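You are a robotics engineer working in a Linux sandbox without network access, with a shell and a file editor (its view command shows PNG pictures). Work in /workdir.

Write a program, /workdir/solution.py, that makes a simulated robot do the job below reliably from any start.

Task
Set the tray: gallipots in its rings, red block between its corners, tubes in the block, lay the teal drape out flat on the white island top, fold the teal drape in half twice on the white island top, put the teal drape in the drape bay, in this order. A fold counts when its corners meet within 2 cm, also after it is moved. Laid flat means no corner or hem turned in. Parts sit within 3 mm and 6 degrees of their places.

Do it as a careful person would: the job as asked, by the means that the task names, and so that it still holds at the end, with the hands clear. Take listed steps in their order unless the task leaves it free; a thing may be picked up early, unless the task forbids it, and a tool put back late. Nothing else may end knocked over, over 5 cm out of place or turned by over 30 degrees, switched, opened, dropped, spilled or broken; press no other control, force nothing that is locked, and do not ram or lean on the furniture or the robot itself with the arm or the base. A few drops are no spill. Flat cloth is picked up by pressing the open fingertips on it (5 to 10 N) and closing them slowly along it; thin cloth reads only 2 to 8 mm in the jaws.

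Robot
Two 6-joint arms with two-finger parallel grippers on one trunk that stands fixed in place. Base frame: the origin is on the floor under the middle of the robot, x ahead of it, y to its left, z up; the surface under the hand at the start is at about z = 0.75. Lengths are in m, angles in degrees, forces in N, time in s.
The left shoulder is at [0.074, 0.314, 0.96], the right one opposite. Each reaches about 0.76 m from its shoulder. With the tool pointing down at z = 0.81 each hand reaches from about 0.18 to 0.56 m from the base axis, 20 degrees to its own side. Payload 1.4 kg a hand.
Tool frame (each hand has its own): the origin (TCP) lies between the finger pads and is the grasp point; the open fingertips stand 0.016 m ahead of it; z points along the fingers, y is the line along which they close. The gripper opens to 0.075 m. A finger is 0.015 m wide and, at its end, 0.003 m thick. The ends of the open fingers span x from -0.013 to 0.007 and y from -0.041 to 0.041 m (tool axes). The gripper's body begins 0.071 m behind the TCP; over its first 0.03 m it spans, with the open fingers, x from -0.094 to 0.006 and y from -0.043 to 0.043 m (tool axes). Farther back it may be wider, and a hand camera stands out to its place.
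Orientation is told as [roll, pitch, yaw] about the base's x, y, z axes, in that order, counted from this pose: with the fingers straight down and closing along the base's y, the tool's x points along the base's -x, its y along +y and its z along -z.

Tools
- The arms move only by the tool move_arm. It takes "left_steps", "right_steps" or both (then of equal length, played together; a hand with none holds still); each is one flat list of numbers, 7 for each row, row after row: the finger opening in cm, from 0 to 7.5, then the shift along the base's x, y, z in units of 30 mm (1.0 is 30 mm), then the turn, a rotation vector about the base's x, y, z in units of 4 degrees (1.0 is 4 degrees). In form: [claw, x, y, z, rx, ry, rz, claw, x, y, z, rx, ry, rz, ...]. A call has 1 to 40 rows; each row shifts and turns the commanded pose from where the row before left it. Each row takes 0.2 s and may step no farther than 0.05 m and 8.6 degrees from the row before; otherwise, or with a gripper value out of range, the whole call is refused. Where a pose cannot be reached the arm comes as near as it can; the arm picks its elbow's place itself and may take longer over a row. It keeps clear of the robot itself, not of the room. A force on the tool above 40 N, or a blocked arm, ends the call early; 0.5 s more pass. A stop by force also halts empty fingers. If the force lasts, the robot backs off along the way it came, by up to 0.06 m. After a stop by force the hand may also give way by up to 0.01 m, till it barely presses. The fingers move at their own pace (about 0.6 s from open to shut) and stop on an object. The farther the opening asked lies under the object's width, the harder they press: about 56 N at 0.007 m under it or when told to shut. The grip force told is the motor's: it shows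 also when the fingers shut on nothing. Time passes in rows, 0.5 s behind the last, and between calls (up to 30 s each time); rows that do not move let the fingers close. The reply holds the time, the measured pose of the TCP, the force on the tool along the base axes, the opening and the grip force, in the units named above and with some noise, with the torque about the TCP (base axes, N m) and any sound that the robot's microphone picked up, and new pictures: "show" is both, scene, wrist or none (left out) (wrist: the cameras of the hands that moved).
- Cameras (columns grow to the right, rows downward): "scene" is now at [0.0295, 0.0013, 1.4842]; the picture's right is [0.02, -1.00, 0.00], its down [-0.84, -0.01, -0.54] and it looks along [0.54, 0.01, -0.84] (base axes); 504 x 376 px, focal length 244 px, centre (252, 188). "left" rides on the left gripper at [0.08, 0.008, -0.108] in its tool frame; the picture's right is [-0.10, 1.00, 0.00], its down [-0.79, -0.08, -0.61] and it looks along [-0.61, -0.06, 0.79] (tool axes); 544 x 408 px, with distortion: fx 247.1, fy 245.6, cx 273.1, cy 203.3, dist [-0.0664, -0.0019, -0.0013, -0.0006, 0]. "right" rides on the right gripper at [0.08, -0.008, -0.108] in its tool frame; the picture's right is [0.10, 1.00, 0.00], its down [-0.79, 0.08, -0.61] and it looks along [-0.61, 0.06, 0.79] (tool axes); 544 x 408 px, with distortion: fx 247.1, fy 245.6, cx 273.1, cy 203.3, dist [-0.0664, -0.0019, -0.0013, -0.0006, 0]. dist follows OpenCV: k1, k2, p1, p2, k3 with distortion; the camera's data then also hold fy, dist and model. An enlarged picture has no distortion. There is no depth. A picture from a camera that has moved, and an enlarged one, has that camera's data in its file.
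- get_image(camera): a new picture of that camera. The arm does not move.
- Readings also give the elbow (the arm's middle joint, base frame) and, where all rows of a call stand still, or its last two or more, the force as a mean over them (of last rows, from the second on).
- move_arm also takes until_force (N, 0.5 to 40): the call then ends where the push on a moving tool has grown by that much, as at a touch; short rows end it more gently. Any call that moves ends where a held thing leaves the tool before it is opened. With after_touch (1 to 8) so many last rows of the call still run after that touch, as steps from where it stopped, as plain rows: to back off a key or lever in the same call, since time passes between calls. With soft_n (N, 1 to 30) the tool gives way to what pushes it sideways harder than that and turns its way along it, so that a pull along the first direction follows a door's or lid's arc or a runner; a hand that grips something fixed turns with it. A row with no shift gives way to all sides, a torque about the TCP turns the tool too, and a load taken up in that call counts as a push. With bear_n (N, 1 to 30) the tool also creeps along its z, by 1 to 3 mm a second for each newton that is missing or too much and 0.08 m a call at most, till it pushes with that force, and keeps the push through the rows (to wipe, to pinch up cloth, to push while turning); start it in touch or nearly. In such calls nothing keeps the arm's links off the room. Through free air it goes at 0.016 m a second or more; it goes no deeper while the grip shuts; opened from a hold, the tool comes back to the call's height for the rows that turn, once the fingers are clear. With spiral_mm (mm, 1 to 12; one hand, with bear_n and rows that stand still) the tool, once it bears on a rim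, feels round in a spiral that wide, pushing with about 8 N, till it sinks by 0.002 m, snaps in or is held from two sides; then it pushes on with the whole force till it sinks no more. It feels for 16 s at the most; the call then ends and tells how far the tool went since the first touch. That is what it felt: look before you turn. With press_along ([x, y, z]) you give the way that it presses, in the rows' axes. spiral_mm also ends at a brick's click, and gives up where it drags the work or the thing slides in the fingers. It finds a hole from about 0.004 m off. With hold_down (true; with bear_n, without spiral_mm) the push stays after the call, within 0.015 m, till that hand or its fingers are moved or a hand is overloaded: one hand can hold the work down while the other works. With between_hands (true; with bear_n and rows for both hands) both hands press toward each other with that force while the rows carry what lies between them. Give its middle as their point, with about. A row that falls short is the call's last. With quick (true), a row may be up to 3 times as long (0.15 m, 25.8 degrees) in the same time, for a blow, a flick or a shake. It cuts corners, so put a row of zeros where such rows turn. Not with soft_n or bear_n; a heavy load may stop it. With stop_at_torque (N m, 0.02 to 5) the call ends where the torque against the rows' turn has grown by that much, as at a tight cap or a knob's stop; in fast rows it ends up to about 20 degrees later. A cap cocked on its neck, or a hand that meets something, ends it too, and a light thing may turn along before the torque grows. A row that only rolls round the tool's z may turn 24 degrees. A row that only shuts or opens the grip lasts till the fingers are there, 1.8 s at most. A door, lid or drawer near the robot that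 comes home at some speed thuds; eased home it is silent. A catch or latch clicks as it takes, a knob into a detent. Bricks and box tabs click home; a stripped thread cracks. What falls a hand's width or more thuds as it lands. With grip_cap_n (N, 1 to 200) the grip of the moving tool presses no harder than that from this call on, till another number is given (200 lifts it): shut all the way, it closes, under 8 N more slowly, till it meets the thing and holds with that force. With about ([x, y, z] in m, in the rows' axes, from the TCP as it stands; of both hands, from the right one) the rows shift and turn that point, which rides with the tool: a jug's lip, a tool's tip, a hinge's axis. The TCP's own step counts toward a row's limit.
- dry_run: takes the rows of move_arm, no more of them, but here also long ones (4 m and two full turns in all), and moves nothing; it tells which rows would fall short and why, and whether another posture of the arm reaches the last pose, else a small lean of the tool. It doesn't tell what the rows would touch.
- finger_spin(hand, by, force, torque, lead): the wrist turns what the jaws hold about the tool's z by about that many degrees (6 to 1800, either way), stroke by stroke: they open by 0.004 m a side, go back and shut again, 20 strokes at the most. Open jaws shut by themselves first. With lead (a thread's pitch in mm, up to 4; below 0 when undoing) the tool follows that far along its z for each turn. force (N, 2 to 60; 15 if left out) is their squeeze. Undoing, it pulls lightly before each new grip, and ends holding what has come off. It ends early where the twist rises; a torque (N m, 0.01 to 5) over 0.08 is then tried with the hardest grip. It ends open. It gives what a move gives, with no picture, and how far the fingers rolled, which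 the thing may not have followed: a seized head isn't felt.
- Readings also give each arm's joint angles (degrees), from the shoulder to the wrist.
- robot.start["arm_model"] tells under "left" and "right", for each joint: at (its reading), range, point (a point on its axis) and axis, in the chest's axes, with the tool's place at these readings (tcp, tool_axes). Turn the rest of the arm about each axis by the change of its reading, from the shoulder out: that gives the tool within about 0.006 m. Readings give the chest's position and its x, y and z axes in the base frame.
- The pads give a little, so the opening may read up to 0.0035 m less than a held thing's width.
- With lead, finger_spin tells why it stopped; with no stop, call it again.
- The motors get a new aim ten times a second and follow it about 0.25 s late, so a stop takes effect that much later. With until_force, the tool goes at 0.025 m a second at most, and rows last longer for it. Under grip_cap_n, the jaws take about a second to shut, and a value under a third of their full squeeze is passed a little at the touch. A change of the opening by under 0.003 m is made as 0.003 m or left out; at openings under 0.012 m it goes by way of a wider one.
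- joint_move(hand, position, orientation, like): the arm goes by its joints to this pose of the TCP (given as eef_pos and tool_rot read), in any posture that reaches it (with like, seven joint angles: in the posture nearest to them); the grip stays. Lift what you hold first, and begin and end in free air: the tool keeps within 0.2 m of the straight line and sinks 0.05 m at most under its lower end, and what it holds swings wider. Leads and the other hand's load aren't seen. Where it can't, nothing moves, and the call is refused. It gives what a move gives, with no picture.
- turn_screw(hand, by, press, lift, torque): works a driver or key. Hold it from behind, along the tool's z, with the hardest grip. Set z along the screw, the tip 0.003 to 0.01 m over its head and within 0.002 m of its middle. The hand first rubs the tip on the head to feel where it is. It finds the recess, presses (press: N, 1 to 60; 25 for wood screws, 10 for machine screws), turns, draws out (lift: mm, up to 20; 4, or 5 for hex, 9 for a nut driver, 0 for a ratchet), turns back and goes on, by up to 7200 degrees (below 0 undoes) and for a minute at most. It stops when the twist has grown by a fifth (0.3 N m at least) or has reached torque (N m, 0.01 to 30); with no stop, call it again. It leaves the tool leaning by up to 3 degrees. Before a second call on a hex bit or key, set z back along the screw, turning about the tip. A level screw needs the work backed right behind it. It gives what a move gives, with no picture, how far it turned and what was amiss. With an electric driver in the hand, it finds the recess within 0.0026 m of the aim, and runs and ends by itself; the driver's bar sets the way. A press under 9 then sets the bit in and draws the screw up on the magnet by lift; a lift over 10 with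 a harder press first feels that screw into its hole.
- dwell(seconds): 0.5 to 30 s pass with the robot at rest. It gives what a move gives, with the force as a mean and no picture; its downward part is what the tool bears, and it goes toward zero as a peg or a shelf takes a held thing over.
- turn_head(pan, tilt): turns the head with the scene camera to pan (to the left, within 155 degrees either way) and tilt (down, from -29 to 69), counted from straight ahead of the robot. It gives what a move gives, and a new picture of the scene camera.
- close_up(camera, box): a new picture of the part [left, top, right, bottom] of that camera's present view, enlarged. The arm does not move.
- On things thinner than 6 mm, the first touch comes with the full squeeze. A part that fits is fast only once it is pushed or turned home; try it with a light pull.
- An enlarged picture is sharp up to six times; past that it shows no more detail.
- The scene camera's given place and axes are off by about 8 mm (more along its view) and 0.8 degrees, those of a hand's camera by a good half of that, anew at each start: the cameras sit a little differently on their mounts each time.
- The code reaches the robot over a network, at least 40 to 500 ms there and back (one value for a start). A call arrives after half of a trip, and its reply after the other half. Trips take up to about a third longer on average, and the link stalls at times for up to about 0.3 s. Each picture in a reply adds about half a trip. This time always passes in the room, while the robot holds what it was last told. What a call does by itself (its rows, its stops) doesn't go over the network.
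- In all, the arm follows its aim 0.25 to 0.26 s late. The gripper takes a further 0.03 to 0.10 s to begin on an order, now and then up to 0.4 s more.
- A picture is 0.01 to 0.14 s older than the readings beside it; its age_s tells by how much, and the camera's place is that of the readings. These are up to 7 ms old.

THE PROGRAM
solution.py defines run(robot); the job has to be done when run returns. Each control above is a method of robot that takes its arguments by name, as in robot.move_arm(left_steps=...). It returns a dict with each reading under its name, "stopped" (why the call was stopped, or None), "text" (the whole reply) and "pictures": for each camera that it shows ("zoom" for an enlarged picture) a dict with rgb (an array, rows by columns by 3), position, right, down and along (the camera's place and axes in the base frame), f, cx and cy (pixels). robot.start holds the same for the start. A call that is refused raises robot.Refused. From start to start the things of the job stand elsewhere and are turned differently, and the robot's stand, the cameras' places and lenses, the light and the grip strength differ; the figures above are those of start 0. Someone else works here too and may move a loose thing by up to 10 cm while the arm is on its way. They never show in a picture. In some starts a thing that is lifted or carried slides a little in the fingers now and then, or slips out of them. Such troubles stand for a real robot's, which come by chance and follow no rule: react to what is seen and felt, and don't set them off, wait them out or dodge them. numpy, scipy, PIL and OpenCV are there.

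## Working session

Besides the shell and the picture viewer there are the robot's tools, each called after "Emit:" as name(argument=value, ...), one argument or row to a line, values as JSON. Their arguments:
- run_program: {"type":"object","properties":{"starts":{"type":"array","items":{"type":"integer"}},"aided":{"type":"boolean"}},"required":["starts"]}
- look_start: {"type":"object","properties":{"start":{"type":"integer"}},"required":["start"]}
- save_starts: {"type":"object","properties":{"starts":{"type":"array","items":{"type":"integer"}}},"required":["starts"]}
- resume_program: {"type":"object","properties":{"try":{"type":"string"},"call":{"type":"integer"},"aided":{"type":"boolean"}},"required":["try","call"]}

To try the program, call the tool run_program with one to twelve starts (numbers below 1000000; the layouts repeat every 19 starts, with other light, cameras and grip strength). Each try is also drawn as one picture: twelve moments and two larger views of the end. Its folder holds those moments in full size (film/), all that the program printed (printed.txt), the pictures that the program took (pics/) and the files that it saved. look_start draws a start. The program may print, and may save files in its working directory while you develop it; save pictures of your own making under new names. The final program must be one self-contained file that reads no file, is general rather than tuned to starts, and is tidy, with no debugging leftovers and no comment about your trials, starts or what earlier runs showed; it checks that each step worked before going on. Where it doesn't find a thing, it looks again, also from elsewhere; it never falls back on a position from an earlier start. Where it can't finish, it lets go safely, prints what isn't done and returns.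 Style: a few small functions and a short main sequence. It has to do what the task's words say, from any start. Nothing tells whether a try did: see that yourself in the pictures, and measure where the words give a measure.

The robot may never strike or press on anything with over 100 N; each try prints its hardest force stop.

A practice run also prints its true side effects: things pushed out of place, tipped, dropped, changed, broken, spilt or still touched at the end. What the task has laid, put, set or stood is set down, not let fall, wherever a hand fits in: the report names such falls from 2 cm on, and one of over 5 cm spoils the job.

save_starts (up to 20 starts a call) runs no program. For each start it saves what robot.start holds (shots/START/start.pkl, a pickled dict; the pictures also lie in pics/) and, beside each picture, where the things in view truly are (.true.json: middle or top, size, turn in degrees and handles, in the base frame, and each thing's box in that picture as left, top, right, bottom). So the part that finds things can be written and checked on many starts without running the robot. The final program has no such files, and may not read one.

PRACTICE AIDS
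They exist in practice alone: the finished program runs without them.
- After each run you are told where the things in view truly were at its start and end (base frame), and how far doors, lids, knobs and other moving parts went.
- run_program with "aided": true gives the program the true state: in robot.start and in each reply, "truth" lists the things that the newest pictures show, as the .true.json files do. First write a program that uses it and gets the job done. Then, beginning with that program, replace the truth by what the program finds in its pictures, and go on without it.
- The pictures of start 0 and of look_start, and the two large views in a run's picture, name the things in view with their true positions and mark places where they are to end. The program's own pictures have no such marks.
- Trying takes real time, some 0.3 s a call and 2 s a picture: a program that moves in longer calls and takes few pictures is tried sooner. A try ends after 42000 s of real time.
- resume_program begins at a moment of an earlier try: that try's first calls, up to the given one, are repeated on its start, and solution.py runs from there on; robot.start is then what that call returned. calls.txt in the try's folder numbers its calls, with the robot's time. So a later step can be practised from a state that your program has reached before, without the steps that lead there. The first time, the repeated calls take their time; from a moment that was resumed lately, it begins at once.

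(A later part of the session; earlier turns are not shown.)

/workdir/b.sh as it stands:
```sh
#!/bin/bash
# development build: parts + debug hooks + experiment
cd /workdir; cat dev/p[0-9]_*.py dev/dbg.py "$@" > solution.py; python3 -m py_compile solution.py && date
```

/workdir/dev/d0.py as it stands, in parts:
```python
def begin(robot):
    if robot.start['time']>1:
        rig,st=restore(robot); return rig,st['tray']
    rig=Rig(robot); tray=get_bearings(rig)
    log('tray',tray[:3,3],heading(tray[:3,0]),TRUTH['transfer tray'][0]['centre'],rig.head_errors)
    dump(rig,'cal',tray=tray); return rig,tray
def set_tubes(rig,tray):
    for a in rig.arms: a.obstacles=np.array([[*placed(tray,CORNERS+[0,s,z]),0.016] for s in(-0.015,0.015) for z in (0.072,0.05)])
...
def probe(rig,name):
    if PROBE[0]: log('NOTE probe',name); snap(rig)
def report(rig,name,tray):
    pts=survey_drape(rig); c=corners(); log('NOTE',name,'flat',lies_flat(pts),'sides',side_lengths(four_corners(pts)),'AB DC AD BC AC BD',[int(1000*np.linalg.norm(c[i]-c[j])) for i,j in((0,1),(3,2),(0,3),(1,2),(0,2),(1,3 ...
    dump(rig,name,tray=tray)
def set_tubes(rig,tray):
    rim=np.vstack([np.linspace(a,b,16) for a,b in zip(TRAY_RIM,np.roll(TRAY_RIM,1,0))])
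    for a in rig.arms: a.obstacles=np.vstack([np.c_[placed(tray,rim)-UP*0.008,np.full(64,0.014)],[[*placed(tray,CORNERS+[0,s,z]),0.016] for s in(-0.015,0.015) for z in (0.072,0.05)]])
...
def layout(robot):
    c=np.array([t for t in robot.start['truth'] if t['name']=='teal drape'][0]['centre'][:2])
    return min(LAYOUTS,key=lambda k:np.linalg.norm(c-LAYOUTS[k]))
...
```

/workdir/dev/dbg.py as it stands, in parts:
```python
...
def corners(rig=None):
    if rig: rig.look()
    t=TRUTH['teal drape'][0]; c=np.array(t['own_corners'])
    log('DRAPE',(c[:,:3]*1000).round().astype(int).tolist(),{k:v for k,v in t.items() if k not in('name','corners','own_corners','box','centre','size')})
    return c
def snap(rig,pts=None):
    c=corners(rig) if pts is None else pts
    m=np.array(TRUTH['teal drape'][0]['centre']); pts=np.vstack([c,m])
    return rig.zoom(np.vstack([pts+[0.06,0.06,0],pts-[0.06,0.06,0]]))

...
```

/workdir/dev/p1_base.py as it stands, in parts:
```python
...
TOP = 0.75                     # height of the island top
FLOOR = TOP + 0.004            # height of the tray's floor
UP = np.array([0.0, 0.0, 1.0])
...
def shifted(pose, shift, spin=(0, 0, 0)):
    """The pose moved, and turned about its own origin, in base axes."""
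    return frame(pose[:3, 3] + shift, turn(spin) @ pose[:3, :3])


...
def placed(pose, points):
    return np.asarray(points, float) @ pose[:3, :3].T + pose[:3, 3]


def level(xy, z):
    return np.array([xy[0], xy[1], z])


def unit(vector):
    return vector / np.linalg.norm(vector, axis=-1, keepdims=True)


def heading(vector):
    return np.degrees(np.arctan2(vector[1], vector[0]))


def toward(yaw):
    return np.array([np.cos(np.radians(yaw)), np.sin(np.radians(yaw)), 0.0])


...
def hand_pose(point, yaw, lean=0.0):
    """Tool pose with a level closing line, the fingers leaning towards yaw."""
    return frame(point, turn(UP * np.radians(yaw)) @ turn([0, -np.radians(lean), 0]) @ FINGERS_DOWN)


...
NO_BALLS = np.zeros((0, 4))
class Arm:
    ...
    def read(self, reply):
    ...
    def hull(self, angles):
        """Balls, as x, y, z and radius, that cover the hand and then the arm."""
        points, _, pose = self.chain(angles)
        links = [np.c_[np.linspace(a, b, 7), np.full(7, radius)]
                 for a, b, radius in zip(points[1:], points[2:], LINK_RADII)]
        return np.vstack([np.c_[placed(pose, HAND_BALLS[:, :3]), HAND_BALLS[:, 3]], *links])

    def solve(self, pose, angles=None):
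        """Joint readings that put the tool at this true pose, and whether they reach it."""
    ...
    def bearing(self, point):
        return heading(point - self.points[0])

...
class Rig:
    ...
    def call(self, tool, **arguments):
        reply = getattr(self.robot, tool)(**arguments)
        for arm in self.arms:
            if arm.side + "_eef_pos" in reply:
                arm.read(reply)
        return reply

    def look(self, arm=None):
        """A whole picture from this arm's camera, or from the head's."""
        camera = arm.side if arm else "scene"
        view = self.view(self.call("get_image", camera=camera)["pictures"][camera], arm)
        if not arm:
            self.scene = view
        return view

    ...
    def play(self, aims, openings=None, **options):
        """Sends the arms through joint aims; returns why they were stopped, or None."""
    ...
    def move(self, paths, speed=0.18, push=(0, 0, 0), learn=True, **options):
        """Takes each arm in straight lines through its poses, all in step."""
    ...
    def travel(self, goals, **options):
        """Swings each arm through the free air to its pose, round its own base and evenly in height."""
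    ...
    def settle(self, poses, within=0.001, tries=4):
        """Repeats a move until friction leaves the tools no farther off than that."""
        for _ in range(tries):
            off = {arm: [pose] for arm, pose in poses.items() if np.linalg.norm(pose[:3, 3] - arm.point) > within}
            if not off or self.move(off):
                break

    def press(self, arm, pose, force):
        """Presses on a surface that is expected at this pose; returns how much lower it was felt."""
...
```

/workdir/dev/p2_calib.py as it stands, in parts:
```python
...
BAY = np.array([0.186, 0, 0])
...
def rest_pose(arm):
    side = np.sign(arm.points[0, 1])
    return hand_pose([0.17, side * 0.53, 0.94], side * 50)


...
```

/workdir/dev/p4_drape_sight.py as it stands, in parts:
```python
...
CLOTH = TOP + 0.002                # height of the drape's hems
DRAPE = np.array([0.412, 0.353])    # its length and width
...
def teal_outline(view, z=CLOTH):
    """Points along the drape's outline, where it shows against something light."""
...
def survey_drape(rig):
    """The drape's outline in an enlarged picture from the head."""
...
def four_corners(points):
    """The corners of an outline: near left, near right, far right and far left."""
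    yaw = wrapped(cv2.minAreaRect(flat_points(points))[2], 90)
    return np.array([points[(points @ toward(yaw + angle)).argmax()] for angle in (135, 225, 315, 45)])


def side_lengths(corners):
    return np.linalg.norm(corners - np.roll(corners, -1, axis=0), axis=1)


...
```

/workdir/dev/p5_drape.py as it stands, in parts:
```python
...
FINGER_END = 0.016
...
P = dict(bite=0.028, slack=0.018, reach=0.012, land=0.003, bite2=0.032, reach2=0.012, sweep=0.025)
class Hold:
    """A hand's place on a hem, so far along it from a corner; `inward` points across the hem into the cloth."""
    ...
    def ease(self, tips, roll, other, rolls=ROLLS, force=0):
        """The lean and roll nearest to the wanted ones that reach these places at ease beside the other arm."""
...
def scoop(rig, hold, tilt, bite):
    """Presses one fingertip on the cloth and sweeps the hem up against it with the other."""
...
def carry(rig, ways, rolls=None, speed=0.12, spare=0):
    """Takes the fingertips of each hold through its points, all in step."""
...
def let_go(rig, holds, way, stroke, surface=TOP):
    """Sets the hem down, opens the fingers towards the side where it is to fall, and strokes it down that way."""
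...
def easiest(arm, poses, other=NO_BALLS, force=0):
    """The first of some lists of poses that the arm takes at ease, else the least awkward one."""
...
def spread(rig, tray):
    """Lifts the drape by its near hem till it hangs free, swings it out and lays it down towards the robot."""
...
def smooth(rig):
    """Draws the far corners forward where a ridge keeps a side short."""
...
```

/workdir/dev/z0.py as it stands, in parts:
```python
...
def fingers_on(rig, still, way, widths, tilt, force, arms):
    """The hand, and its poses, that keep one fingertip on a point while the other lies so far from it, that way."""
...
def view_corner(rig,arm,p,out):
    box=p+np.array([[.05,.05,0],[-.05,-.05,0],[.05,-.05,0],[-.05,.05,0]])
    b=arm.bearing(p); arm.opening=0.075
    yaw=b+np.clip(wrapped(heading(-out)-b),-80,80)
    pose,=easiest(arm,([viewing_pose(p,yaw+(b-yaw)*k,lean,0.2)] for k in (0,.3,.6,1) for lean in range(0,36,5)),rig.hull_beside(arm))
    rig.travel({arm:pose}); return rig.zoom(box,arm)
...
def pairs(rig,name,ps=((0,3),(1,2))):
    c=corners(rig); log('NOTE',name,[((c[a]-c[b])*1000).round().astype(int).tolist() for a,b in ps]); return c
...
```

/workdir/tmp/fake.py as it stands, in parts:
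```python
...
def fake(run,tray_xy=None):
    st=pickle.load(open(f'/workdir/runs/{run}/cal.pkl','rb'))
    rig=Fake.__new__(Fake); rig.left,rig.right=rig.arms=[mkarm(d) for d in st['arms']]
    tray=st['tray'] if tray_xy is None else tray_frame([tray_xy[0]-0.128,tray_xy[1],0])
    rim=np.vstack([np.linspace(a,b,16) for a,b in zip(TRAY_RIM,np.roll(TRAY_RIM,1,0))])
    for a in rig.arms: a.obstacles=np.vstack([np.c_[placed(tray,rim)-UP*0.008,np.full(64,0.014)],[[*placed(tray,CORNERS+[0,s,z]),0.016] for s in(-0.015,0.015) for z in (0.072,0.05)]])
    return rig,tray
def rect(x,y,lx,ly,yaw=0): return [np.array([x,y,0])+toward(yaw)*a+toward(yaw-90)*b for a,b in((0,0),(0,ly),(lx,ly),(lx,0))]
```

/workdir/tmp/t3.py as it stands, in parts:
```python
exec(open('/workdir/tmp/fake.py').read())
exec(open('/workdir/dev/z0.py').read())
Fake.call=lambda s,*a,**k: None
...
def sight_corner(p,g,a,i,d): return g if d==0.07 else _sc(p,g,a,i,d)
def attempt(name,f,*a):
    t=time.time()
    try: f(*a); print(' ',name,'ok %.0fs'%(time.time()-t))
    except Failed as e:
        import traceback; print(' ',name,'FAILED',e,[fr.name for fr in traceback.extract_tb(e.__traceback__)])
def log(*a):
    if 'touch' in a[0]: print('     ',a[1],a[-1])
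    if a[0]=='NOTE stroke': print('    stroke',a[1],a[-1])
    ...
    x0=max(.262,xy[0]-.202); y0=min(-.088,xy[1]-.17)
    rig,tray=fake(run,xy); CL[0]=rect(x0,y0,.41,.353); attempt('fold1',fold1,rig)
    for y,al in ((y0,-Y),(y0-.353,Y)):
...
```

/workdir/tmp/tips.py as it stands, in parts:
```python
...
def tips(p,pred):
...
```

View /workdir/tmp/m.png

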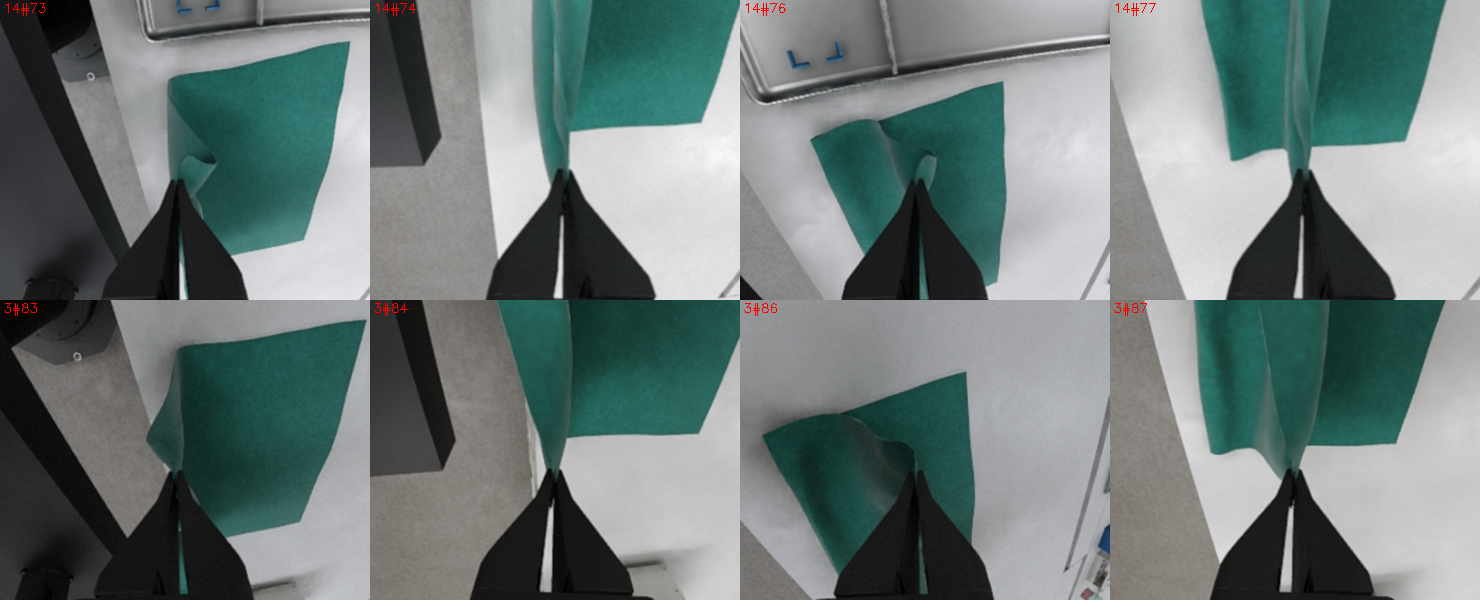

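```bash
cd /workdir
cat > dev/z1.py <<'E'

P.update(reach=0.045,slack=0.01)
def fold_over(rig,holds,length,tilt,bite,crease,over):
    way=holds[0].inward
    for hold in holds[::-1]:
        scoop(rig,hold,tilt,bite)
        carry(rig,{hold:[hold.start+UP*0.015]},speed=0.08)
    span,half,ahead=np.linalg.norm(holds[0].start-holds[1].start),length/2-bite,crease-0.02-bite
    carry(rig,{hold:hold.start+hold.along*P['slack']/2+np.outer([0,ahead,ahead,ahead+0.005],way)+np.outer([0.06,half,half+0.06,half],UP) for hold in holds})
    free={hold:hold.corner+way*(crease+length/2) for hold in holds}
    for hold in holds:
        seen=sight_corner(teal_outline(rig.look(hold.arm)),free[hold],hold.along,-way,0.07)
        log('NOTE free',hold.arm.side,None if seen is None else (seen[:2],(seen-free[hold])[:2]))
        free[hold]=free[hold] if seen is None else seen
    ends={}
    for hold in holds:
        end=level(free[hold]+hold.along*hold.reach+way*(over-hold.taken-0.008),TOP)
        hold.lean=max(hold.lean,P.get('lean',0) if hold.arm is rig.left else 0)
        roll=hold.ease([end+UP*0.01+way*0.04],6,NO_BALLS)[1]
        ends[hold]=end-way*0.0008*(roll-6)
    closer=max(0,np.linalg.norm(ends[holds[0]]-ends[holds[1]])-span)/2
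    carry(rig,{hold:ends[hold]+(closer+P['slack']/2)*hold.along+half*(np.outer([.68,.42,.22],UP)-np.outer([.5,.25,.08],way)) for hold in holds},speed=0.1)
    carry(rig,{hold:[ends[hold]+closer*hold.along+UP*0.02] for hold in holds},speed=0.1,spare=way*0.06)
    log('NOTE closer',round(closer,4),'tips',[hold.tip for hold in holds]); corners(rig)
    let_go(rig,holds,way,0.045,CLOTH)
    return [free[h] for h in holds]
def fold1(rig,over):
    left,right,far_right,far_left=four_corners(survey_drape(rig))
    way=unit(far_left+far_right-left-right); across=np.cross(UP,way)
    holds=[Hold(rig.left,left,-across,P['reach'],way,-1,roll=6),Hold(rig.right,right,across,P['reach'],way,-1,roll=6)]
    return way,fold_over(rig,holds,DRAPE[0],1,P['bite'],0.26-(left[0]+right[0])/2+0.015,over)
def fold2(rig,over):
    left,right,far_right,far_left=four_corners(survey_drape(rig))
    way=unit(far_left+far_right-left-right); across=np.cross(UP,way)
    holds=[Hold(rig.left,left,-across,0.018,way,-1,roll=6),Hold(rig.right,right,across,0.012,way,1,lean=35,roll=6)]
    return way,fold_over(rig,holds,DRAPE[1],3,0.033,0.03,over)
def place_corner(rig,corner,target,along,way,tilt,bite,reach):
    hold=Hold(rig.right,corner,along,reach,-way,1 if along[1]>0 else -1)
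    scoop(rig,hold,tilt,bite); corners(rig)
    place=lambda: level(target+along*hold.reach-way*hold.taken,TOP)
    carry(rig,{hold:[hold.start+UP*0.03,place()+UP*0.05-way*0.015]},speed=0.08)
    for high in (0.035,0.016):
        seen=sight_corner(teal_outline(rig.look(hold.arm)),target,along,-way,0.04); corners()
        log('NOTE under',None if seen is None else (seen[:2],(seen-target)[:2]))
        target=target if seen is None else seen
        carry(rig,{hold:[place()+UP*high]},speed=0.06)
    rig.settle({hold.arm:shifted(hold.arm.pose,place()+UP*0.016-hold.tip)},0.0015,2)
    let_go(rig,[hold],way,0,CLOTH)
def fingertip_poses(rig,arm,tips,force,other,yaws=(0,45,-45,90,-90),leans=range(10,51,5)):
    hands=(hand_pose([0,0,0],arm.bearing(tips[len(tips)//2])+yaw,lean) for lean in leans for yaw in yaws)
    return easiest(arm,([shifted(hand,level(tip,CLOTH)-hand[:3,2]*FINGER_END) for tip in tips] for hand in hands),other,force)
def put_finger(rig,arm,pose,force):
    arm.opening=0
    rig.travel({arm:shifted(pose,UP*0.05)})
    for _ in range(3):
        if abs(rig.press(arm,pose,force))<0.004: break
def lift_fingers(rig,arms):
    rig.move({arm:[shifted(arm.pose,UP*0.012),shifted(arm.pose,UP*0.08)] for arm in arms},speed=0.08,learn=False)
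    for arm in arms[::-1]: rig.travel({arm:rest_pose(arm)})
def turn_strip(rig):
    c=four_corners(survey_drape(rig)); mid=c.mean(0); a0=heading(c[0]+c[3]-c[1]-c[2])
    knots=np.array([[*mid[:2],a0],[.44,-.29,120],[.47,-.26,150],[.445,-.192,180]])
    path=np.vstack([np.linspace(a,b,4)[1:] for a,b in zip(knots,knots[1:])]); path=np.vstack([knots[:1],path])
    poses={}
    for arm,s in zip(rig.arms,(1,-1)):
        poses[arm]=fingertip_poses(rig,arm,[level(p,CLOTH)+s*0.12*toward(p[2]) for p in path],4,NO_BALLS,leans=range(20,51,5))
        put_finger(rig,arm,poses[arm][0],4)
    rig.move({arm:poses[arm][1:] for arm in rig.arms},speed=0.08,push=-4*UP)
    lift_fingers(rig,rig.arms)
def pinch_move(rig,point,closing,shift):
    widths=np.r_[np.linspace(0.05,0.012,5),0]
    arm,(pose,)=fingers_on(rig,level(point-closing*0.0265,CLOTH),closing,[0.05],0,7,[rig.right])
    arm.opening=0.05
    rig.travel({arm:shifted(pose,UP*0.04)})
    for _ in range(3):
        if abs(rig.press(arm,pose,7))<0.004: break
    rig.play({arm:[arm.aim]*5},{arm:widths[1:]}); at=arm.pose
    rig.move({arm:[shifted(at,UP*0.015)]},speed=0.05,learn=False)
    log('NOTE pinch',arm.width); pairs(rig,'pinched')
    rig.move({arm:[shifted(at,UP*0.015+shift*1.0)]},speed=0.05); rig.settle({arm:shifted(at,UP*0.014+shift)},0.0015,2)
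    pairs(rig,'moved')
    rig.press(arm,shifted(at,shift+UP*0.001),3)
    rig.play({arm:[arm.aim]*4},{arm:[0.012,0.026,0.04,0.05]})
    rig.move({arm:[shifted(arm.pose,UP*0.012),shifted(arm.pose,UP*0.07)]},speed=0.08,learn=False)
def pinch_mend(rig,top,bot,way,along,kind):
    c=corners(rig); e=level(c[bot]-c[top],0)
    v=view_corner(rig,rig.right,level(c[bot],CLOTH),way-along)
    if np.linalg.norm(e)<0.007: return
    closing=[way,along,unit(way+along)][kind]
    pinch_move(rig,c[top]+0.05*(along-way),closing,e); pairs(rig,f'after pinch {top}')
def stow_z(rig,tray):
    left,right,far_right,far_left=c=four_corners(survey_drape(rig))
    way=unit(far_left+far_right-left-right); across=np.cross(UP,way); depth=side_lengths(c)[[1,3]].mean()
    hold=Hold(rig.left,left,-across,np.linalg.norm(left-right)/2,way,-1)
    scoop(rig,hold,4,0.035); probe(rig,'held')
    hanging=depth-hold.taken+0.01
    carry(rig,{hold:[hold.start+way*0.03+UP*0.07,hold.start+way*0.08+UP*(hanging+0.02)]}); probe(rig,'up')
    end=placed(tray,BAY+[0,depth/2-hold.taken,0]); rim=placed(tray,BAY+[0,-0.13,0])
    beside=level([end[0]-0.03,max(hold.start[1],rim[1]-0.08)],TOP+hanging+0.02)
    for k in (1,2,3):
        hold.inward=toward(heading(way)+(heading(-tray[:3,1])-heading(way))*k/3); hold.lean=0
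        carry(rig,{hold:[hold.tip+(beside-hold.tip)/(4-k)]})
    probe(rig,'turned')
    carry(rig,{hold:[level([end[0],rim[1]+0.02],TOP+hanging),end+hold.inward*0.08+UP*0.09,end+hold.inward*0.02+UP*0.04,end+UP*0.02]})
    probe(rig,'in')
    let_go(rig,[hold],-hold.inward,0,FLOOR+0.004)
E
cat > dev/e20.py <<'E'
def run(robot):
    k=layout(robot); var={0:'S',4:'S',9:'S',3:'S',11:0,14:1,2:2,1:2}[k]; P['lean']=30
    rig,tray=begin(robot); set_tubes(rig,tray); R=rig.right
    try:
        spread(rig,tray); smooth(rig); report(rig,'flat',tray)
        way,free=fold1(rig,0.045 if var=='S' else 0); report(rig,'fold1',tray); pairs(rig,'landed')
        across=np.cross(UP,way)
        if var=='S':
            c=four_corners(survey_drape(rig)); place_corner(rig,c[3],free[0],-across,way,1,0.028,0.04); pairs(rig,'placed left')
            c=four_corners(survey_drape(rig))
            put_finger(rig,rig.left,fingertip_poses(rig,rig.left,[c[3]-way*0.05-across*0.03],4,NO_BALLS)[0],4)
            place_corner(rig,c[2],free[1],across,way,1,0.028,0.045); lift_fingers(rig,[rig.left]); pairs(rig,'placed right')
            for i,al in ((3,-across),(2,across)): view_corner(rig,R,level(corners()[i],CLOTH),way-al)
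        else:
            for _ in range(2):
                pinch_mend(rig,0,3,way,-across,var); pinch_mend(rig,1,2,way,across,var)
        rig.travel({R:rest_pose(R)}); report(rig,'mended',tray); pairs(rig,'mended')
        turn_strip(rig); report(rig,'turned',tray); pairs(rig,'turned')
        way,free=fold2(rig,0.045); report(rig,'fold2',tray); al=-np.cross(UP,way)
        four=((1,2),(0,2),(3,2)); pairs(rig,'over',four)
        c=four_corners(survey_drape(rig)); place_corner(rig,c[3],free[0],al,way,3,0.032,0.03); report(rig,'packet',tray); pairs(rig,'packet',four)
        view_corner(rig,R,level(corners()[2],CLOTH),way-al); rig.travel({R:rest_pose(R)})
        stow_z(rig,tray); report(rig,'bay',tray); pairs(rig,'bay',four)
    except Failed as e:
        import traceback; log('NOTE FAILED',e,[fr.name for fr in traceback.extract_tb(e.__traceback__)]); snap(rig)
E
python3 - <<'E'
s=open('/workdir/tmp/t3.py').read()
s=s[:s.index('    rig,tray=fake(run,xy); CL')].replace("exec(open('/workdir/dev/z0.py').read())","exec(open('/workdir/dev/z0.py').read()+open('/workdir/dev/z1.py').read())\ncorners=pairs=lambda *a:None\nP['lean']=30").replace("d==0.07","d==0.07 or sys._getframe(1).f_code.co_name=='place_corner'")
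s+='''    rig,tray=fake(run,xy); CL[0]=rect(x0,y0,.41,.353); attempt('fold1',fold1,rig,.045)
    CL[0]=c=rect(.29,y0,.235,.353); c=[level(p,CLOTH) for p in c]
    attempt('left',place_corner,rig,c[3],c[3]-X*.045,-Y,X,1,.028,.04)
    put_finger(rig,rig.left,fingertip_poses(rig,rig.left,[c[3]-X*.095-Y*0.03],4,NO_BALLS)[0],4)
    attempt('right',place_corner,rig,c[2],c[2]-X*.045,Y,X,1,.028,.045); lift_fingers(rig,[rig.left])
    for cl in (X,Y,unit(X+Y)): attempt('pinch',pinch_move,rig,c[3]-X*.09-Y*.05,cl,X*.02)
    rig.travel({rig.right:rest_pose(rig.right)})
    CL[0]=rect(.27,y0,.21,.353); attempt('turn',turn_strip,rig)
    CL[0]=rect(.268,-.088,.353,.207); attempt('fold2',fold2,rig,.045)
    CL[0]=c=rect(.31,-.088,.205,.207); c=[level(p,CLOTH) for p in c]
    attempt('packet',place_corner,rig,c[3],c[3]-X*.045,-Y,X,3,.032,.03)
    CL[0]=c=rect(.29,-.088,.18,.207); attempt('stow',stow_z,rig,tray)
'''
open('/workdir/tmp/t3.py','w').write(s)
E
python3 tmp/t3.py 2>&1 | grep -v "ok .s"
```

```text
036_start14 (0.428, 0.08)
      left 21.0
      right 6.0
      right 0.0
      right 0.0
   clearance 0.024 lift_fingers<turn_strip<attempt
      left 16.0
      right 5.0
      right 0.0
  stow FAILED the drape is out of the left arm's reach ['attempt', 'stow_z', 'carry', 'ease']
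036_start5 (0.478, 0.13)
      left 21.0
      right 6.0
      right 0.0
      right 0.0
   clearance 0.021 lift_fingers<turn_strip<attempt
      left 16.0
      right 5.0
      right 0.0
  stow FAILED the drape is out of the left arm's reach ['attempt', 'stow_z', 'carry', 'ease']
036_start17 (0.428, 0.23)
      left 21.0
      right 6.0
      right 0.0
      right 0.0
   clearance 0.020 lift_fingers<turn_strip<attempt
      left 16.0
      right 5.0
      right 0.0
  stow FAILED the drape is out of the left arm's reach ['attempt', 'stow_z', 'carry', 'ease']
```

```bash
cd /workdir; python3 - <<'E'
s=open('dev/z1.py').read()
s=s.replace("    for arm in arms[::-1]: rig.travel({arm:rest_pose(arm)})\ndef turn_strip","    for arm in arms: rig.travel({arm:rest_pose(arm)})\ndef turn_strip")
a=s.index("    hanging=depth-hold.taken+0.01")
s=s[:a]+'''    hanging=depth-hold.taken+0.01; high=UP*(hanging+0.04)
    carry(rig,{hold:[hold.start+way*0.01+UP*0.06,hold.start+way*0.08+high]},[10,50]); probe(rig,'up')
    hold.inward,hold.lean=tray[:3,0],0
    end=placed(tray,BAY+[-depth/2+hold.taken,hold.reach*-1+np.linalg.norm(left-right)/2,0])
    carry(rig,{hold:[end+hold.inward*0.1+high]},[55]); rig.call('dwell',seconds=1); probe(rig,'turned')
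    carry(rig,{hold:[end+hold.inward*0.11+UP*(hanging-0.01),end+hold.inward*0.06+UP*0.09,end+hold.inward*0.01+UP*0.04,end+UP*0.02]},[55,35,10,6])
    probe(rig,'in')
    let_go(rig,[hold],-hold.inward,0,FLOOR+0.004)
'''
open('dev/z1.py','w').write(s)
E
python3 tmp/t3.py 2>&1 | grep -v "ok .s"; ./b.sh dev/d0.py dev/z0.py dev/z1.py dev/e20.py
```

```text
036_start14 (0.428, 0.08)
      left 21.0
      right 6.0
      right 0.0
      right 0.0
   clearance 0.024 lift_fingers<turn_strip<attempt
   clearance 0.027 travel<lift_fingers<turn_strip<attempt
      left 16.0
      right 5.0
      right 0.0
      left -6.0
036_start5 (0.478, 0.13)
      left 21.0
      right 6.0
      right 0.0
      right 0.0
   clearance 0.021 lift_fingers<turn_strip<attempt
   clearance 0.024 travel<lift_fingers<turn_strip<attempt
      left 16.0
      right 5.0
      right 0.0
      left -6.0
036_start17 (0.428, 0.23)
      left 21.0
      right 6.0
      right 0.0
      right 0.0
   clearance 0.020 lift_fingers<turn_strip<attempt
   clearance 0.027 travel<lift_fingers<turn_strip<attempt
      left 16.0
      right 5.0
      right 0.0
      left -6.0
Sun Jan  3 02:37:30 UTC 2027
```

```bash
cd /workdir; python3 - <<'E'
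s=open('dev/z1.py').read()
s=s.replace("""4,NO_BALLS,leans=range(20,51,5))
        put_finger""","""4,other,leans=range(30 if s>0 else 15,51,5))
        other=np.vstack([arm.hull(arm.solve(shifted(p,UP*z))[0]+arm.offsets) for p in poses[arm][-1:] for z in (0,0.08)])
        put_finger""").replace("    poses={}\n    for arm,s in zip(rig.arms,(1,-1)):","    poses={}; other=NO_BALLS\n    for arm,s in zip(rig.arms,(1,-1)):")
open('dev/z1.py','w').write(s)
E
python3 tmp/t3.py 2>&1 | grep -v -E "ok .s|  (left|right) -?[0-9]"; ./b.sh dev/d0.py dev/z0.py dev/z1.py dev/e20.py
```

```text
036_start14 (0.428, 0.08)
036_start5 (0.478, 0.13)
036_start17 (0.428, 0.23)
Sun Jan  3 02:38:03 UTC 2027
```

Emit:
run_program(
  starts=[0,4,9,3,11,14,2,1],
  aided=true,
)

```text
start 0: the program ran to its end; ended at 329 s after 175 calls; force stops 0; side effects: none; picture: runs/044_start0/film.png
truly, at the start (base frame, m): steel gallipot middle [0.287, 0.375, 0.765], turned -32.0 degrees; steel gallipot middle [0.36, 0.375, 0.765], turned -90.0 degrees; red tube block middle [0.425, 0.362, 0.764], turned -100.0 degrees; flushing tube middle [0.519, 0.37, 0.794], turned -107.0 degrees; flushing tube middle [0.561, 0.357, 0.794], turned -107.0 degrees; teal drape middle [0.434, -0.245, 0.756], its own corners [[0.354, -0.088, 0.751], [0.28, -0.433, 0.751], [0.496, -0.38, 0.751], [0.569, -0.05, 0.751]], 48% lying open; white island top top [0.475, -0.165, 0.75], turned -90.0 degrees; drape bay top [0.486, 0.18, 0.754], turned -90.0 degrees; transfer tray middle [0.428, 0.18, 0.76], turned -90.0 degrees; island labels drawer middle [0.36, 0.115, 0.617], slid to 0.0 (shut 0.0, open 0.361); white tube stand middle [0.54, 0.363, 0.763], turned -107.0 degrees
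truly, at the end (base frame, m): steel gallipot middle [0.287, 0.375, 0.765], turned -32.0 degrees; steel gallipot middle [0.36, 0.375, 0.765], turned -90.0 degrees; red tube block middle [0.425, 0.362, 0.764], turned -100.0 degrees; flushing tube middle [0.519, 0.37, 0.794], turned -107.0 degrees; flushing tube middle [0.561, 0.357, 0.794], turned -107.0 degrees; teal drape middle [0.445, -0.198, 0.753], its own corners [[0.294, -0.069, 0.756], [0.59, -0.124, 0.753], [0.625, -0.129, 0.751], [0.272, -0.093, 0.751]], 49% lying open; white island top top [0.475, -0.165, 0.75], turned -90.0 degrees; drape bay top [0.486, 0.18, 0.754], turned -90.0 degrees; island denuding drawer middle [0.36, -0.495, 0.617], slid to 0.0 (shut 0.0, open 0.361); white tube stand middle [0.54, 0.363, 0.763], turned -107.0 degrees
truly, parts that move: island labels drawer slides from 0 (shut) to 361 (open) mm: 0 at the start, 0 to 0 on the way, 0 at the end; island denuding drawer slides from 0 (shut) to 361 (open) mm: 0 at the start, 0 to 0 on the way, 0 at the end; yellow carry incubator lid turns from 0 (shut) to 95 (open) degrees: -0 at the start, -0 to -0 on the way, -0 at the end; island tissue drawer slides from 0 (shut) to 361 (open) mm: 0 at the start, 0 to 0 on the way, 0 at the end; island blocks drawer slides from 0 (shut) to 361 (open) mm: 0 at the start, 0 to 0 on the way, 0 at the end; island fourth cable flap turns from 0 (shut) to 95 (open) degrees: -0 at the start, -0 to -0 on the way, -0 at the end; island third cable flap turns from 0 (shut) to 95 (open) degrees: -0 at the start, -0 to -0 on the way, -0 at the end; yellow carry incubator power switch turns from -11 (shut) to 11 (open) degrees: -11 at the start, -11 to -11 on the way, -11 at the end

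start 4: the program ran to its end; ended at 441 s after 259 calls; force stops 0; side effects: none; picture: runs/044_start4/film.png
truly, at the start (base frame, m): steel gallipot middle [0.306, 0.308, 0.765], turned -158.0 degrees; steel gallipot middle [0.438, 0.328, 0.765], turned -105.0 degrees; red tube block middle [0.497, 0.331, 0.764], turned -91.0 degrees; flushing tube middle [0.553, 0.345, 0.794], turned -90.0 degrees; flushing tube middle [0.597, 0.345, 0.794], turned -90.0 degrees; teal drape middle [0.443, -0.259, 0.756], its own corners [[0.305, -0.148, 0.751], [0.378, -0.493, 0.751], [0.554, -0.357, 0.751], [0.486, -0.026, 0.751]], 47% lying open; white island top top [0.525, -0.215, 0.75], turned -90.0 degrees; drape bay top [0.536, 0.13, 0.754], turned -90.0 degrees; transfer tray middle [0.478, 0.13, 0.76], turned -90.0 degrees; island labels drawer middle [0.41, 0.065, 0.617], slid to 0.0 (shut 0.0, open 0.361); white tube stand middle [0.575, 0.345, 0.763], turned -90.0 degrees
truly, at the end (base frame, m): steel gallipot middle [0.306, 0.308, 0.765], turned -158.0 degrees; steel gallipot middle [0.438, 0.328, 0.765], turned -105.0 degrees; red tube block middle [0.497, 0.331, 0.764], turned -91.0 degrees; flushing tube middle [0.553, 0.345, 0.794], turned -90.0 degrees; flushing tube middle [0.597, 0.345, 0.794], turned -90.0 degrees; teal drape middle [0.402, -0.237, 0.758], its own corners [[0.41, -0.111, 0.782], [0.462, -0.139, 0.759], [0.467, -0.166, 0.751], [0.373, -0.295, 0.767]], 26% lying open; white island top top [0.525, -0.215, 0.75], turned -90.0 degrees; drape bay top [0.536, 0.13, 0.754], turned -90.0 degrees; island denuding drawer middle [0.41, -0.545, 0.617], slid to 0.0 (shut 0.0, open 0.361); island labels drawer middle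 [0.41, 0.065, 0.617], slid to 0.0 (shut 0.0, open 0.361); transfer tray middle [0.478, 0.13, 0.76], turned -90.0 degrees
truly, parts that move: island labels drawer slides from 0 (shut) to 361 (open) mm: 0 at the start, 0 to 0 on the way, 0 at the end; island denuding drawer slides from 0 (shut) to 361 (open) mm: 0 at the start, 0 to 0 on the way, 0 at the end; island tissue drawer slides from 0 (shut) to 361 (open) mm: 0 at the start, 0 to 0 on the way, 0 at the end; island blocks drawer slides from 0 (shut) to 361 (open) mm: 0 at the start, 0 to 0 on the way, 0 at the end; island fourth cable flap turns from 0 (shut) to 95 (open) degrees: -0 at the start, -0 to -0 on the way, -0 at the end; island third cable flap turns from 0 (shut) to 95 (open) degrees: -0 at the start, -0 to -0 on the way, -0 at the end

start 9: the program ran to its end; ended at 400 s after 233 calls; force stops 0; side effects: et drape is still touched; picture: runs/044_start9/film.png
truly, at the start (base frame, m): steel gallipot middle [0.295, 0.306, 0.765], turned -78.0 degrees; steel gallipot middle [0.361, 0.283, 0.765], turned -91.0 degrees; red tube block middle [0.435, 0.279, 0.764], turned -99.0 degrees; flushing tube middle [0.529, 0.255, 0.794], turned -75.0 degrees; flushing tube middle [0.571, 0.266, 0.794], turned -75.0 degrees; teal drape middle [0.462, -0.344, 0.756], its own corners [[0.314, -0.248, 0.751], [0.423, -0.584, 0.751], [0.583, -0.43, 0.751], [0.482, -0.108, 0.751]], 48% lying open; white island top top [0.475, -0.265, 0.75], turned -90.0 degrees; drape bay top [0.486, 0.08, 0.754], turned -90.0 degrees; transfer tray middle [0.428, 0.08, 0.76], turned -90.0 degrees; island labels drawer middle [0.36, 0.015, 0.617], slid to 0.0 (shut 0.0, open 0.361); white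 tube stand middle [0.55, 0.261, 0.763], turned -75.0 degrees
truly, at the end (base frame, m): steel gallipot middle [0.295, 0.306, 0.765], turned -78.0 degrees; steel gallipot middle [0.361, 0.283, 0.765], turned -91.0 degrees; red tube block middle [0.435, 0.279, 0.764], turned -99.0 degrees; flushing tube middle [0.529, 0.255, 0.794], turned -75.0 degrees; flushing tube middle [0.571, 0.266, 0.794], turned -75.0 degrees; teal drape middle [0.451, -0.197, 0.755], its own corners [[0.313, -0.236, 0.764], [0.605, -0.129, 0.777], [0.627, -0.119, 0.751], [0.272, -0.103, 0.751]], 45% lying open; white island top top [0.475, -0.265, 0.75], turned -90.0 degrees; drape bay top [0.486, 0.08, 0.754], turned -90.0 degrees; transfer tray middle [0.428, 0.08, 0.76], turned -90.0 degrees; island labels drawer middle [0.36, 0.015, 0.617], slid to 0.0 (shut 0.0, open 0.361); island denuding drawer middle [0.36, -0.595, 0.617], slid to 0.0 (shut 0.0, open 0.361)
truly, parts that move: island labels drawer slides from 0 (shut) to 361 (open) mm: 0 at the start, 0 to 0 on the way, 0 at the end; island denuding drawer slides from 0 (shut) to 361 (open) mm: 0 at the start, 0 to 0 on the way, 0 at the end; island tissue drawer slides from 0 (shut) to 361 (open) mm: 0 at the start, 0 to 0 on the way, 0 at the end; island blocks drawer slides from 0 (shut) to 361 (open) mm: 0 at the start, 0 to 0 on the way, 0 at the end; island third cable flap turns from 0 (shut) to 95 (open) degrees: -0 at the start, -0 to -0 on the way, -0 at the end; island fourth cable flap turns from 0 (shut) to 95 (open) degrees: -0 at the start, -0 to -0 on the way, -0 at the end

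start 3: the program ran to its end; ended at 98 s after 43 calls; force stops 0; side effects: et drape is still touched; picture: runs/044_start3/film.png
truly, at the start (base frame, m): steel gallipot middle [0.314, 0.423, 0.765], turned 122.0 degrees; steel gallipot middle [0.399, 0.449, 0.765], turned -63.0 degrees; red tube block middle [0.531, 0.421, 0.764], turned -99.0 degrees; flushing tube middle [0.629, 0.447, 0.794], turned -86.0 degrees; flushing tube middle [0.673, 0.45, 0.794], turned -86.0 degrees; teal drape middle [0.429, -0.178, 0.756], its own corners [[0.363, -0.015, 0.751], [0.259, -0.352, 0.751], [0.479, -0.318, 0.751], [0.58, 0.004, 0.751]], 47% lying open; white island top top [0.525, -0.115, 0.75], turned -90.0 degrees; drape bay top [0.536, 0.23, 0.754], turned -90.0 degrees; transfer tray middle [0.478, 0.23, 0.76], turned -90.0 degrees; island labels drawer middle [0.41, 0.165, 0.617], slid to 0.0 (shut 0.0, open 0.361)
truly, at the end (base frame, m): steel gallipot middle [0.314, 0.423, 0.765], turned 122.0 degrees; steel gallipot middle [0.399, 0.449, 0.765], turned -63.0 degrees; red tube block middle [0.531, 0.421, 0.764], turned -99.0 degrees; flushing tube middle [0.629, 0.447, 0.794], turned -86.0 degrees; flushing tube middle [0.673, 0.45, 0.794], turned -86.0 degrees; teal drape middle [0.436, -0.177, 0.757], its own corners [[0.381, -0.029, 0.759], [0.291, -0.36, 0.751], [0.488, -0.315, 0.751], [0.576, 0.009, 0.751]], 45% lying open; white island top top [0.525, -0.115, 0.75], turned -90.0 degrees; drape bay top [0.536, 0.23, 0.754], turned -90.0 degrees; island labels drawer middle [0.41, 0.165, 0.617], slid to 0.0 (shut 0.0, open 0.361); transfer tray middle [0.478, 0.23, 0.76], turned -90.0 degrees; yellow carry incubator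 lid middle [0.379, -0.855, 0.913], turned to -0.0 degrees (shut 0.0, open 95.0); yellow carry incubator middle [0.39, -0.855, 0.838], turned 90.0 degrees; island denuding drawer middle [0.41, -0.445, 0.617], slid to 0.0 (shut 0.0, open 0.361); island tissue drawer middle [0.402, 0.165, 0.428], slid to 0.0 (shut 0.0, open 0.361); yellow carry incubator power switch middle [0.522, -0.793, 0.807], turned to -11.0 degrees (shut -11.0, open 11.0); yellow carry incubator latch middle [0.497, -0.855, 0.933], turned to 0.0 degrees (shut 0.0, open 90.0)
truly, parts that move: island labels drawer slides from 0 (shut) to 361 (open) mm: 0 at the start, 0 to 0 on the way, 0 at the end; yellow carry incubator lid turns from 0 (shut) to 95 (open) degrees: -0 at the start, -0 to -0 on the way, -0 at the end; island denuding drawer slides from 0 (shut) to 361 (open) mm: 0 at the start, 0 to 0 on the way, 0 at the end; island tissue drawer slides from 0 (shut) to 361 (open) mm: 0 at the start, 0 to 0 on the way, 0 at the end; island blocks drawer slides from 0 (shut) to 361 (open) mm: 0 at the start, 0 to 0 on the way, 0 at the end; yellow carry incubator latch turns from 0 (shut) to 90 (open) degrees: 0 at the start, 0 to 0 on the way, 0 at the end; yellow carry incubator power switch turns from -11 (shut) to 11 (open) degrees: -11 at the start, -11 to -11 on the way, -11 at the end

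start 11: the program ran to its end; ended at 373 s after 205 calls; force stops 0; side effects: none; picture: runs/044_start11/film.png
truly, at the start (base frame, m): steel gallipot middle [0.26, 0.421, 0.765], turned 161.0 degrees; steel gallipot middle [0.35, 0.411, 0.765], turned -94.0 degrees; red tube block middle [0.465, 0.419, 0.764], turned 109.0 degrees; flushing tube middle [0.581, 0.422, 0.794], turned -111.0 degrees; flushing tube middle [0.623, 0.407, 0.794], turned -111.0 degrees; teal drape middle [0.469, -0.171, 0.756], its own corners [[0.376, -0.021, 0.751], [0.332, -0.371, 0.751], [0.543, -0.3, 0.751], [0.587, 0.035, 0.751]], 47% lying open; white island top top [0.475, -0.115, 0.75], turned -90.0 degrees; drape bay top [0.486, 0.23, 0.754], turned -90.0 degrees; transfer tray middle [0.428, 0.23, 0.76], turned -90.0 degrees; white tube stand middle [0.602, 0.414, 0.763], turned -111.0 degrees; island labels drawer middle [0.36, 0.165, 0.617], slid to 0.0 (shut 0.0, open 0.361)
truly, at the end (base frame, m): steel gallipot middle [0.26, 0.421, 0.765], turned 161.0 degrees; steel gallipot middle [0.35, 0.411, 0.765], turned -94.0 degrees; red tube block middle [0.465, 0.419, 0.764], turned 109.0 degrees; flushing tube middle [0.581, 0.422, 0.794], turned -111.0 degrees; flushing tube middle [0.623, 0.407, 0.794], turned -111.0 degrees; teal drape middle [0.45, -0.204, 0.754], its own corners [[0.29, -0.092, 0.763], [0.622, -0.127, 0.753], [0.625, -0.12, 0.751], [0.28, -0.1, 0.751]], 48% lying open; white island top top [0.475, -0.115, 0.75], turned -90.0 degrees; drape bay top [0.486, 0.23, 0.754], turned -90.0 degrees; island denuding drawer middle [0.36, -0.445, 0.617], slid to 0.0 (shut 0.0, open 0.361); transfer tray middle [0.428, 0.23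, 0.76], turned -90.0 degrees
truly, parts that move: island labels drawer slides from 0 (shut) to 361 (open) mm: 0 at the start, 0 to 0 on the way, 0 at the end; island denuding drawer slides from 0 (shut) to 361 (open) mm: 0 at the start, 0 to 0 on the way, 0 at the end; yellow carry incubator lid turns from 0 (shut) to 95 (open) degrees: -0 at the start, -0 to -0 on the way, -0 at the end; yellow carry incubator latch turns from 0 (shut) to 90 (open) degrees: 0 at the start, 0 to 0 on the way, 0 at the end; island tissue drawer slides from 0 (shut) to 361 (open) mm: 0 at the start, 0 to 0 on the way, 0 at the end; island fourth cable flap turns from 0 (shut) to 95 (open) degrees: -0 at the start, -0 to -0 on the way, -0 at the end; island blocks drawer slides from 0 (shut) to 361 (open) mm: 0 at the start, 0 to 0 on the way, 0 at the end; island third cable flap turns from 0 (shut) to 95 (open) degrees: -0 at the start, -0 to -0 on the way, -0 at the end

start 14: the program ran to its end; ended at 582 s after 296 calls; force stops 0; side effects: none; picture: runs/044_start14/film.png
truly, at the start (base frame, m): steel gallipot middle [0.297, 0.261, 0.765], turned -72.0 degrees; steel gallipot middle [0.381, 0.255, 0.765], turned 105.0 degrees; red tube block middle [0.491, 0.275, 0.764], turned -83.0 degrees; flushing tube middle [0.564, 0.294, 0.794], turned -93.0 degrees; flushing tube middle [0.608, 0.292, 0.794], turned -93.0 degrees; teal drape middle [0.379, -0.332, 0.756], its own corners [[0.26, -0.202, 0.751], [0.279, -0.554, 0.751], [0.473, -0.445, 0.751], [0.458, -0.109, 0.751]], 47% lying open; white island top top [0.475, -0.265, 0.75], turned -90.0 degrees; drape bay top [0.486, 0.08, 0.754], turned -90.0 degrees; transfer tray middle [0.428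, 0.08, 0.76], turned -90.0 degrees; island labels drawer middle [0.36, 0.015, 0.617], slid to 0.0 (shut 0.0, open 0.361); white tube stand middle [0.586, 0.293, 0.763], turned -93.0 degrees
truly, at the end (base frame, m): steel gallipot middle [0.381, 0.255, 0.765], turned 105.0 degrees; red tube block middle [0.491, 0.275, 0.764], turned -83.0 degrees; flushing tube middle [0.564, 0.294, 0.794], turned -93.0 degrees; flushing tube middle [0.608, 0.292, 0.794], turned -93.0 degrees; teal drape middle [0.42, -0.236, 0.76], its own corners [[0.481, -0.129, 0.764], [0.455, -0.118, 0.761], [0.502, -0.14, 0.751], [0.362, -0.343, 0.771]], 24% lying open; white island top top [0.475, -0.265, 0.75], turned -90.0 degrees; transfer tray middle [0.428, 0.08, 0.76], turned -90.0 degrees; island labels drawer middle [0.36, 0.015, 0.617], slid to 0.0 (shut 0.0, open 0.361); island denuding drawer middle [0.36, -0.595, 0.617], slid to 0.0 (shut 0.0, open 0.361)
truly, parts that move: island labels drawer slides from 0 (shut) to 361 (open) mm: 0 at the start, 0 to 0 on the way, 0 at the end; island denuding drawer slides from 0 (shut) to 361 (open) mm: 0 at the start, 0 to 0 on the way, 0 at the end; island blocks drawer slides from 0 (shut) to 361 (open) mm: 0 at the start, 0 to 0 on the way, 0 at the end; island third cable flap turns from 0 (shut) to 95 (open) degrees: -0 at the start, -0 to -0 on the way, -0 at the end; island fourth cable flap turns from 0 (shut) to 95 (open) degrees: -0 at the start, -0 to -0 on the way, -0 at the end

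start 2: the program ran to its end; ended at 339 s after 200 calls; force stops 0; side effects: none; picture: runs/044_start2/film.png
truly, at the start (base frame, m): steel gallipot middle [0.286, 0.352, 0.765], turned -104.0 degrees; steel gallipot middle [0.37, 0.327, 0.765], turned -84.0 degrees; red tube block middle [0.484, 0.326, 0.764], turned -111.0 degrees; flushing tube middle [0.573, 0.314, 0.794], turned -62.0 degrees; flushing tube middle [0.612, 0.335, 0.794], turned -62.0 degrees; teal drape middle [0.353, -0.274, 0.756], its own corners [[0.236, -0.142, 0.751], [0.249, -0.494, 0.751], [0.446, -0.39, 0.751], [0.435, -0.053, 0.751]], 48% lying open; white island top top [0.475, -0.215, 0.75], turned -90.0 degrees; drape bay top [0.486, 0.13, 0.754], turned -90.0 degrees; transfer tray middle [0.428, 0.13, 0.76], turned -90.0 degrees; island labels drawer middle [0.36, 0.065, 0.617], slid to 0.0 (shut 0.0, open 0.361); white tube stand middle [0.593, 0.324, 0.763], turned -62.0 degrees
truly, at the end (base frame, m): steel gallipot middle [0.286, 0.352, 0.765], turned -104.0 degrees; steel gallipot middle [0.37, 0.327, 0.765], turned -84.0 degrees; red tube block middle [0.484, 0.326, 0.764], turned -111.0 degrees; flushing tube middle [0.573, 0.314, 0.794], turned -62.0 degrees; flushing tube middle [0.612, 0.335, 0.794], turned -62.0 degrees; teal drape middle [0.437, -0.204, 0.753], its own corners [[0.273, -0.084, 0.758], [0.606, -0.134, 0.768], [0.616, -0.122, 0.751], [0.269, -0.094, 0.751]], 50% lying open; white island top top [0.475, -0.215, 0.75], turned -90.0 degrees; drape bay top [0.486, 0.13, 0.754], turned -90.0 degrees; island denuding drawer middle [0.36, -0.545, 0.617], slid to 0.0 (shut 0.0, open 0.361); island labels drawer middle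 [0.36, 0.065, 0.617], slid to 0.0 (shut 0.0, open 0.361)
truly, parts that move: island labels drawer slides from 0 (shut) to 361 (open) mm: 0 at the start, 0 to 0 on the way, 0 at the end; island denuding drawer slides from 0 (shut) to 361 (open) mm: 0 at the start, 0 to 0 on the way, 0 at the end; yellow carry incubator lid turns from 0 (shut) to 95 (open) degrees: -0 at the start, -0 to -0 on the way, -0 at the end; island tissue drawer slides from 0 (shut) to 361 (open) mm: 0 at the start, 0 to 0 on the way, 0 at the end; island blocks drawer slides from 0 (shut) to 361 (open) mm: 0 at the start, 0 to 0 on the way, 0 at the end; island fourth cable flap turns from 0 (shut) to 95 (open) degrees: -0 at the start, -0 to -0 on the way, -0 at the end; island third cable flap turns from 0 (shut) to 95 (open) degrees: -0 at the start, -0 to -0 on the way, -0 at the end

start 1: the program ran to its end; ended at 536 s after 260 calls; force stops 0; side effects: none; picture: runs/044_start1/film.png
truly, at the start (base frame, m): steel gallipot middle [0.282, 0.377, 0.765], turned 84.0 degrees; steel gallipot middle [0.344, 0.351, 0.765], turned -84.0 degrees; red tube block middle [0.429, 0.376, 0.764], turned -93.0 degrees; flushing tube middle [0.496, 0.386, 0.794], turned -88.0 degrees; flushing tube middle [0.54, 0.387, 0.794], turned -88.0 degrees; teal drape middle [0.413, -0.225, 0.756], its own corners [[0.325, -0.072, 0.751], [0.269, -0.42, 0.751], [0.482, -0.356, 0.751], [0.538, -0.023, 0.752]], 47% lying open; white island top top [0.475, -0.165, 0.75], turned -90.0 degrees; drape bay top [0.486, 0.18, 0.754], turned -90.0 degrees; transfer tray middle [0.428, 0.18, 0.76], turned -90.0 degrees; white tube stand middle [0.518, 0.387, 0.763], turned -88.0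 degrees; island labels drawer middle [0.36, 0.115, 0.617], slid to 0.0 (shut 0.0, open 0.361)
truly, at the end (base frame, m): steel gallipot middle [0.282, 0.377, 0.765], turned 84.0 degrees; steel gallipot middle [0.344, 0.351, 0.765], turned -84.0 degrees; red tube block middle [0.429, 0.376, 0.764], turned -93.0 degrees; flushing tube middle [0.496, 0.386, 0.794], turned -88.0 degrees; flushing tube middle [0.54, 0.387, 0.794], turned -88.0 degrees; teal drape middle [0.418, -0.215, 0.757], its own corners [[0.488, -0.121, 0.765], [0.486, -0.097, 0.753], [0.512, -0.115, 0.751], [0.33, -0.279, 0.758]], 27% lying open; white island top top [0.475, -0.165, 0.75], turned -90.0 degrees; island labels drawer middle [0.36, 0.115, 0.617], slid to 0.0 (shut 0.0, open 0.361); island denuding drawer middle [0.36, -0.495, 0.617], slid to 0.0 (shut 0.0, open 0.361); transfer tray middle [0.428, 0.18, 0.76], turned -90.0 degrees; yellow carry incubator lid middle [0.329, -0.905, 0.913], turned to -0.0 degrees (shut 0.0, open 95.0); yellow carry incubator middle [0.34, -0.905, 0.838], turned 90.0 degrees
truly, parts that move: island labels drawer slides from 0 (shut) to 361 (open) mm: 0 at the start, 0 to 0 on the way, 0 at the end; island denuding drawer slides from 0 (shut) to 361 (open) mm: 0 at the start, 0 to 0 on the way, 0 at the end; yellow carry incubator lid turns from 0 (shut) to 95 (open) degrees: -0 at the start, -0 to -0 on the way, -0 at the end; island tissue drawer slides from 0 (shut) to 361 (open) mm: 0 at the start, 0 to 0 on the way, 0 at the end; island blocks drawer slides from 0 (shut) to 361 (open) mm: 0 at the start, 0 to 0 on the way, 0 at the end; yellow carry incubator power switch turns from -11 (shut) to 11 (open) degrees: -11 at the start, -11 to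 -11 on the way, -11 at the end; island fourth cable flap turns from 0 (shut) to 95 (open) degrees: -0 at the start, -0 to -0 on the way, -0 at the end; island third cable flap turns from 0 (shut) to 95 (open) degrees: -0 at the start, -0 to -0 on the way, -0 at the end
```

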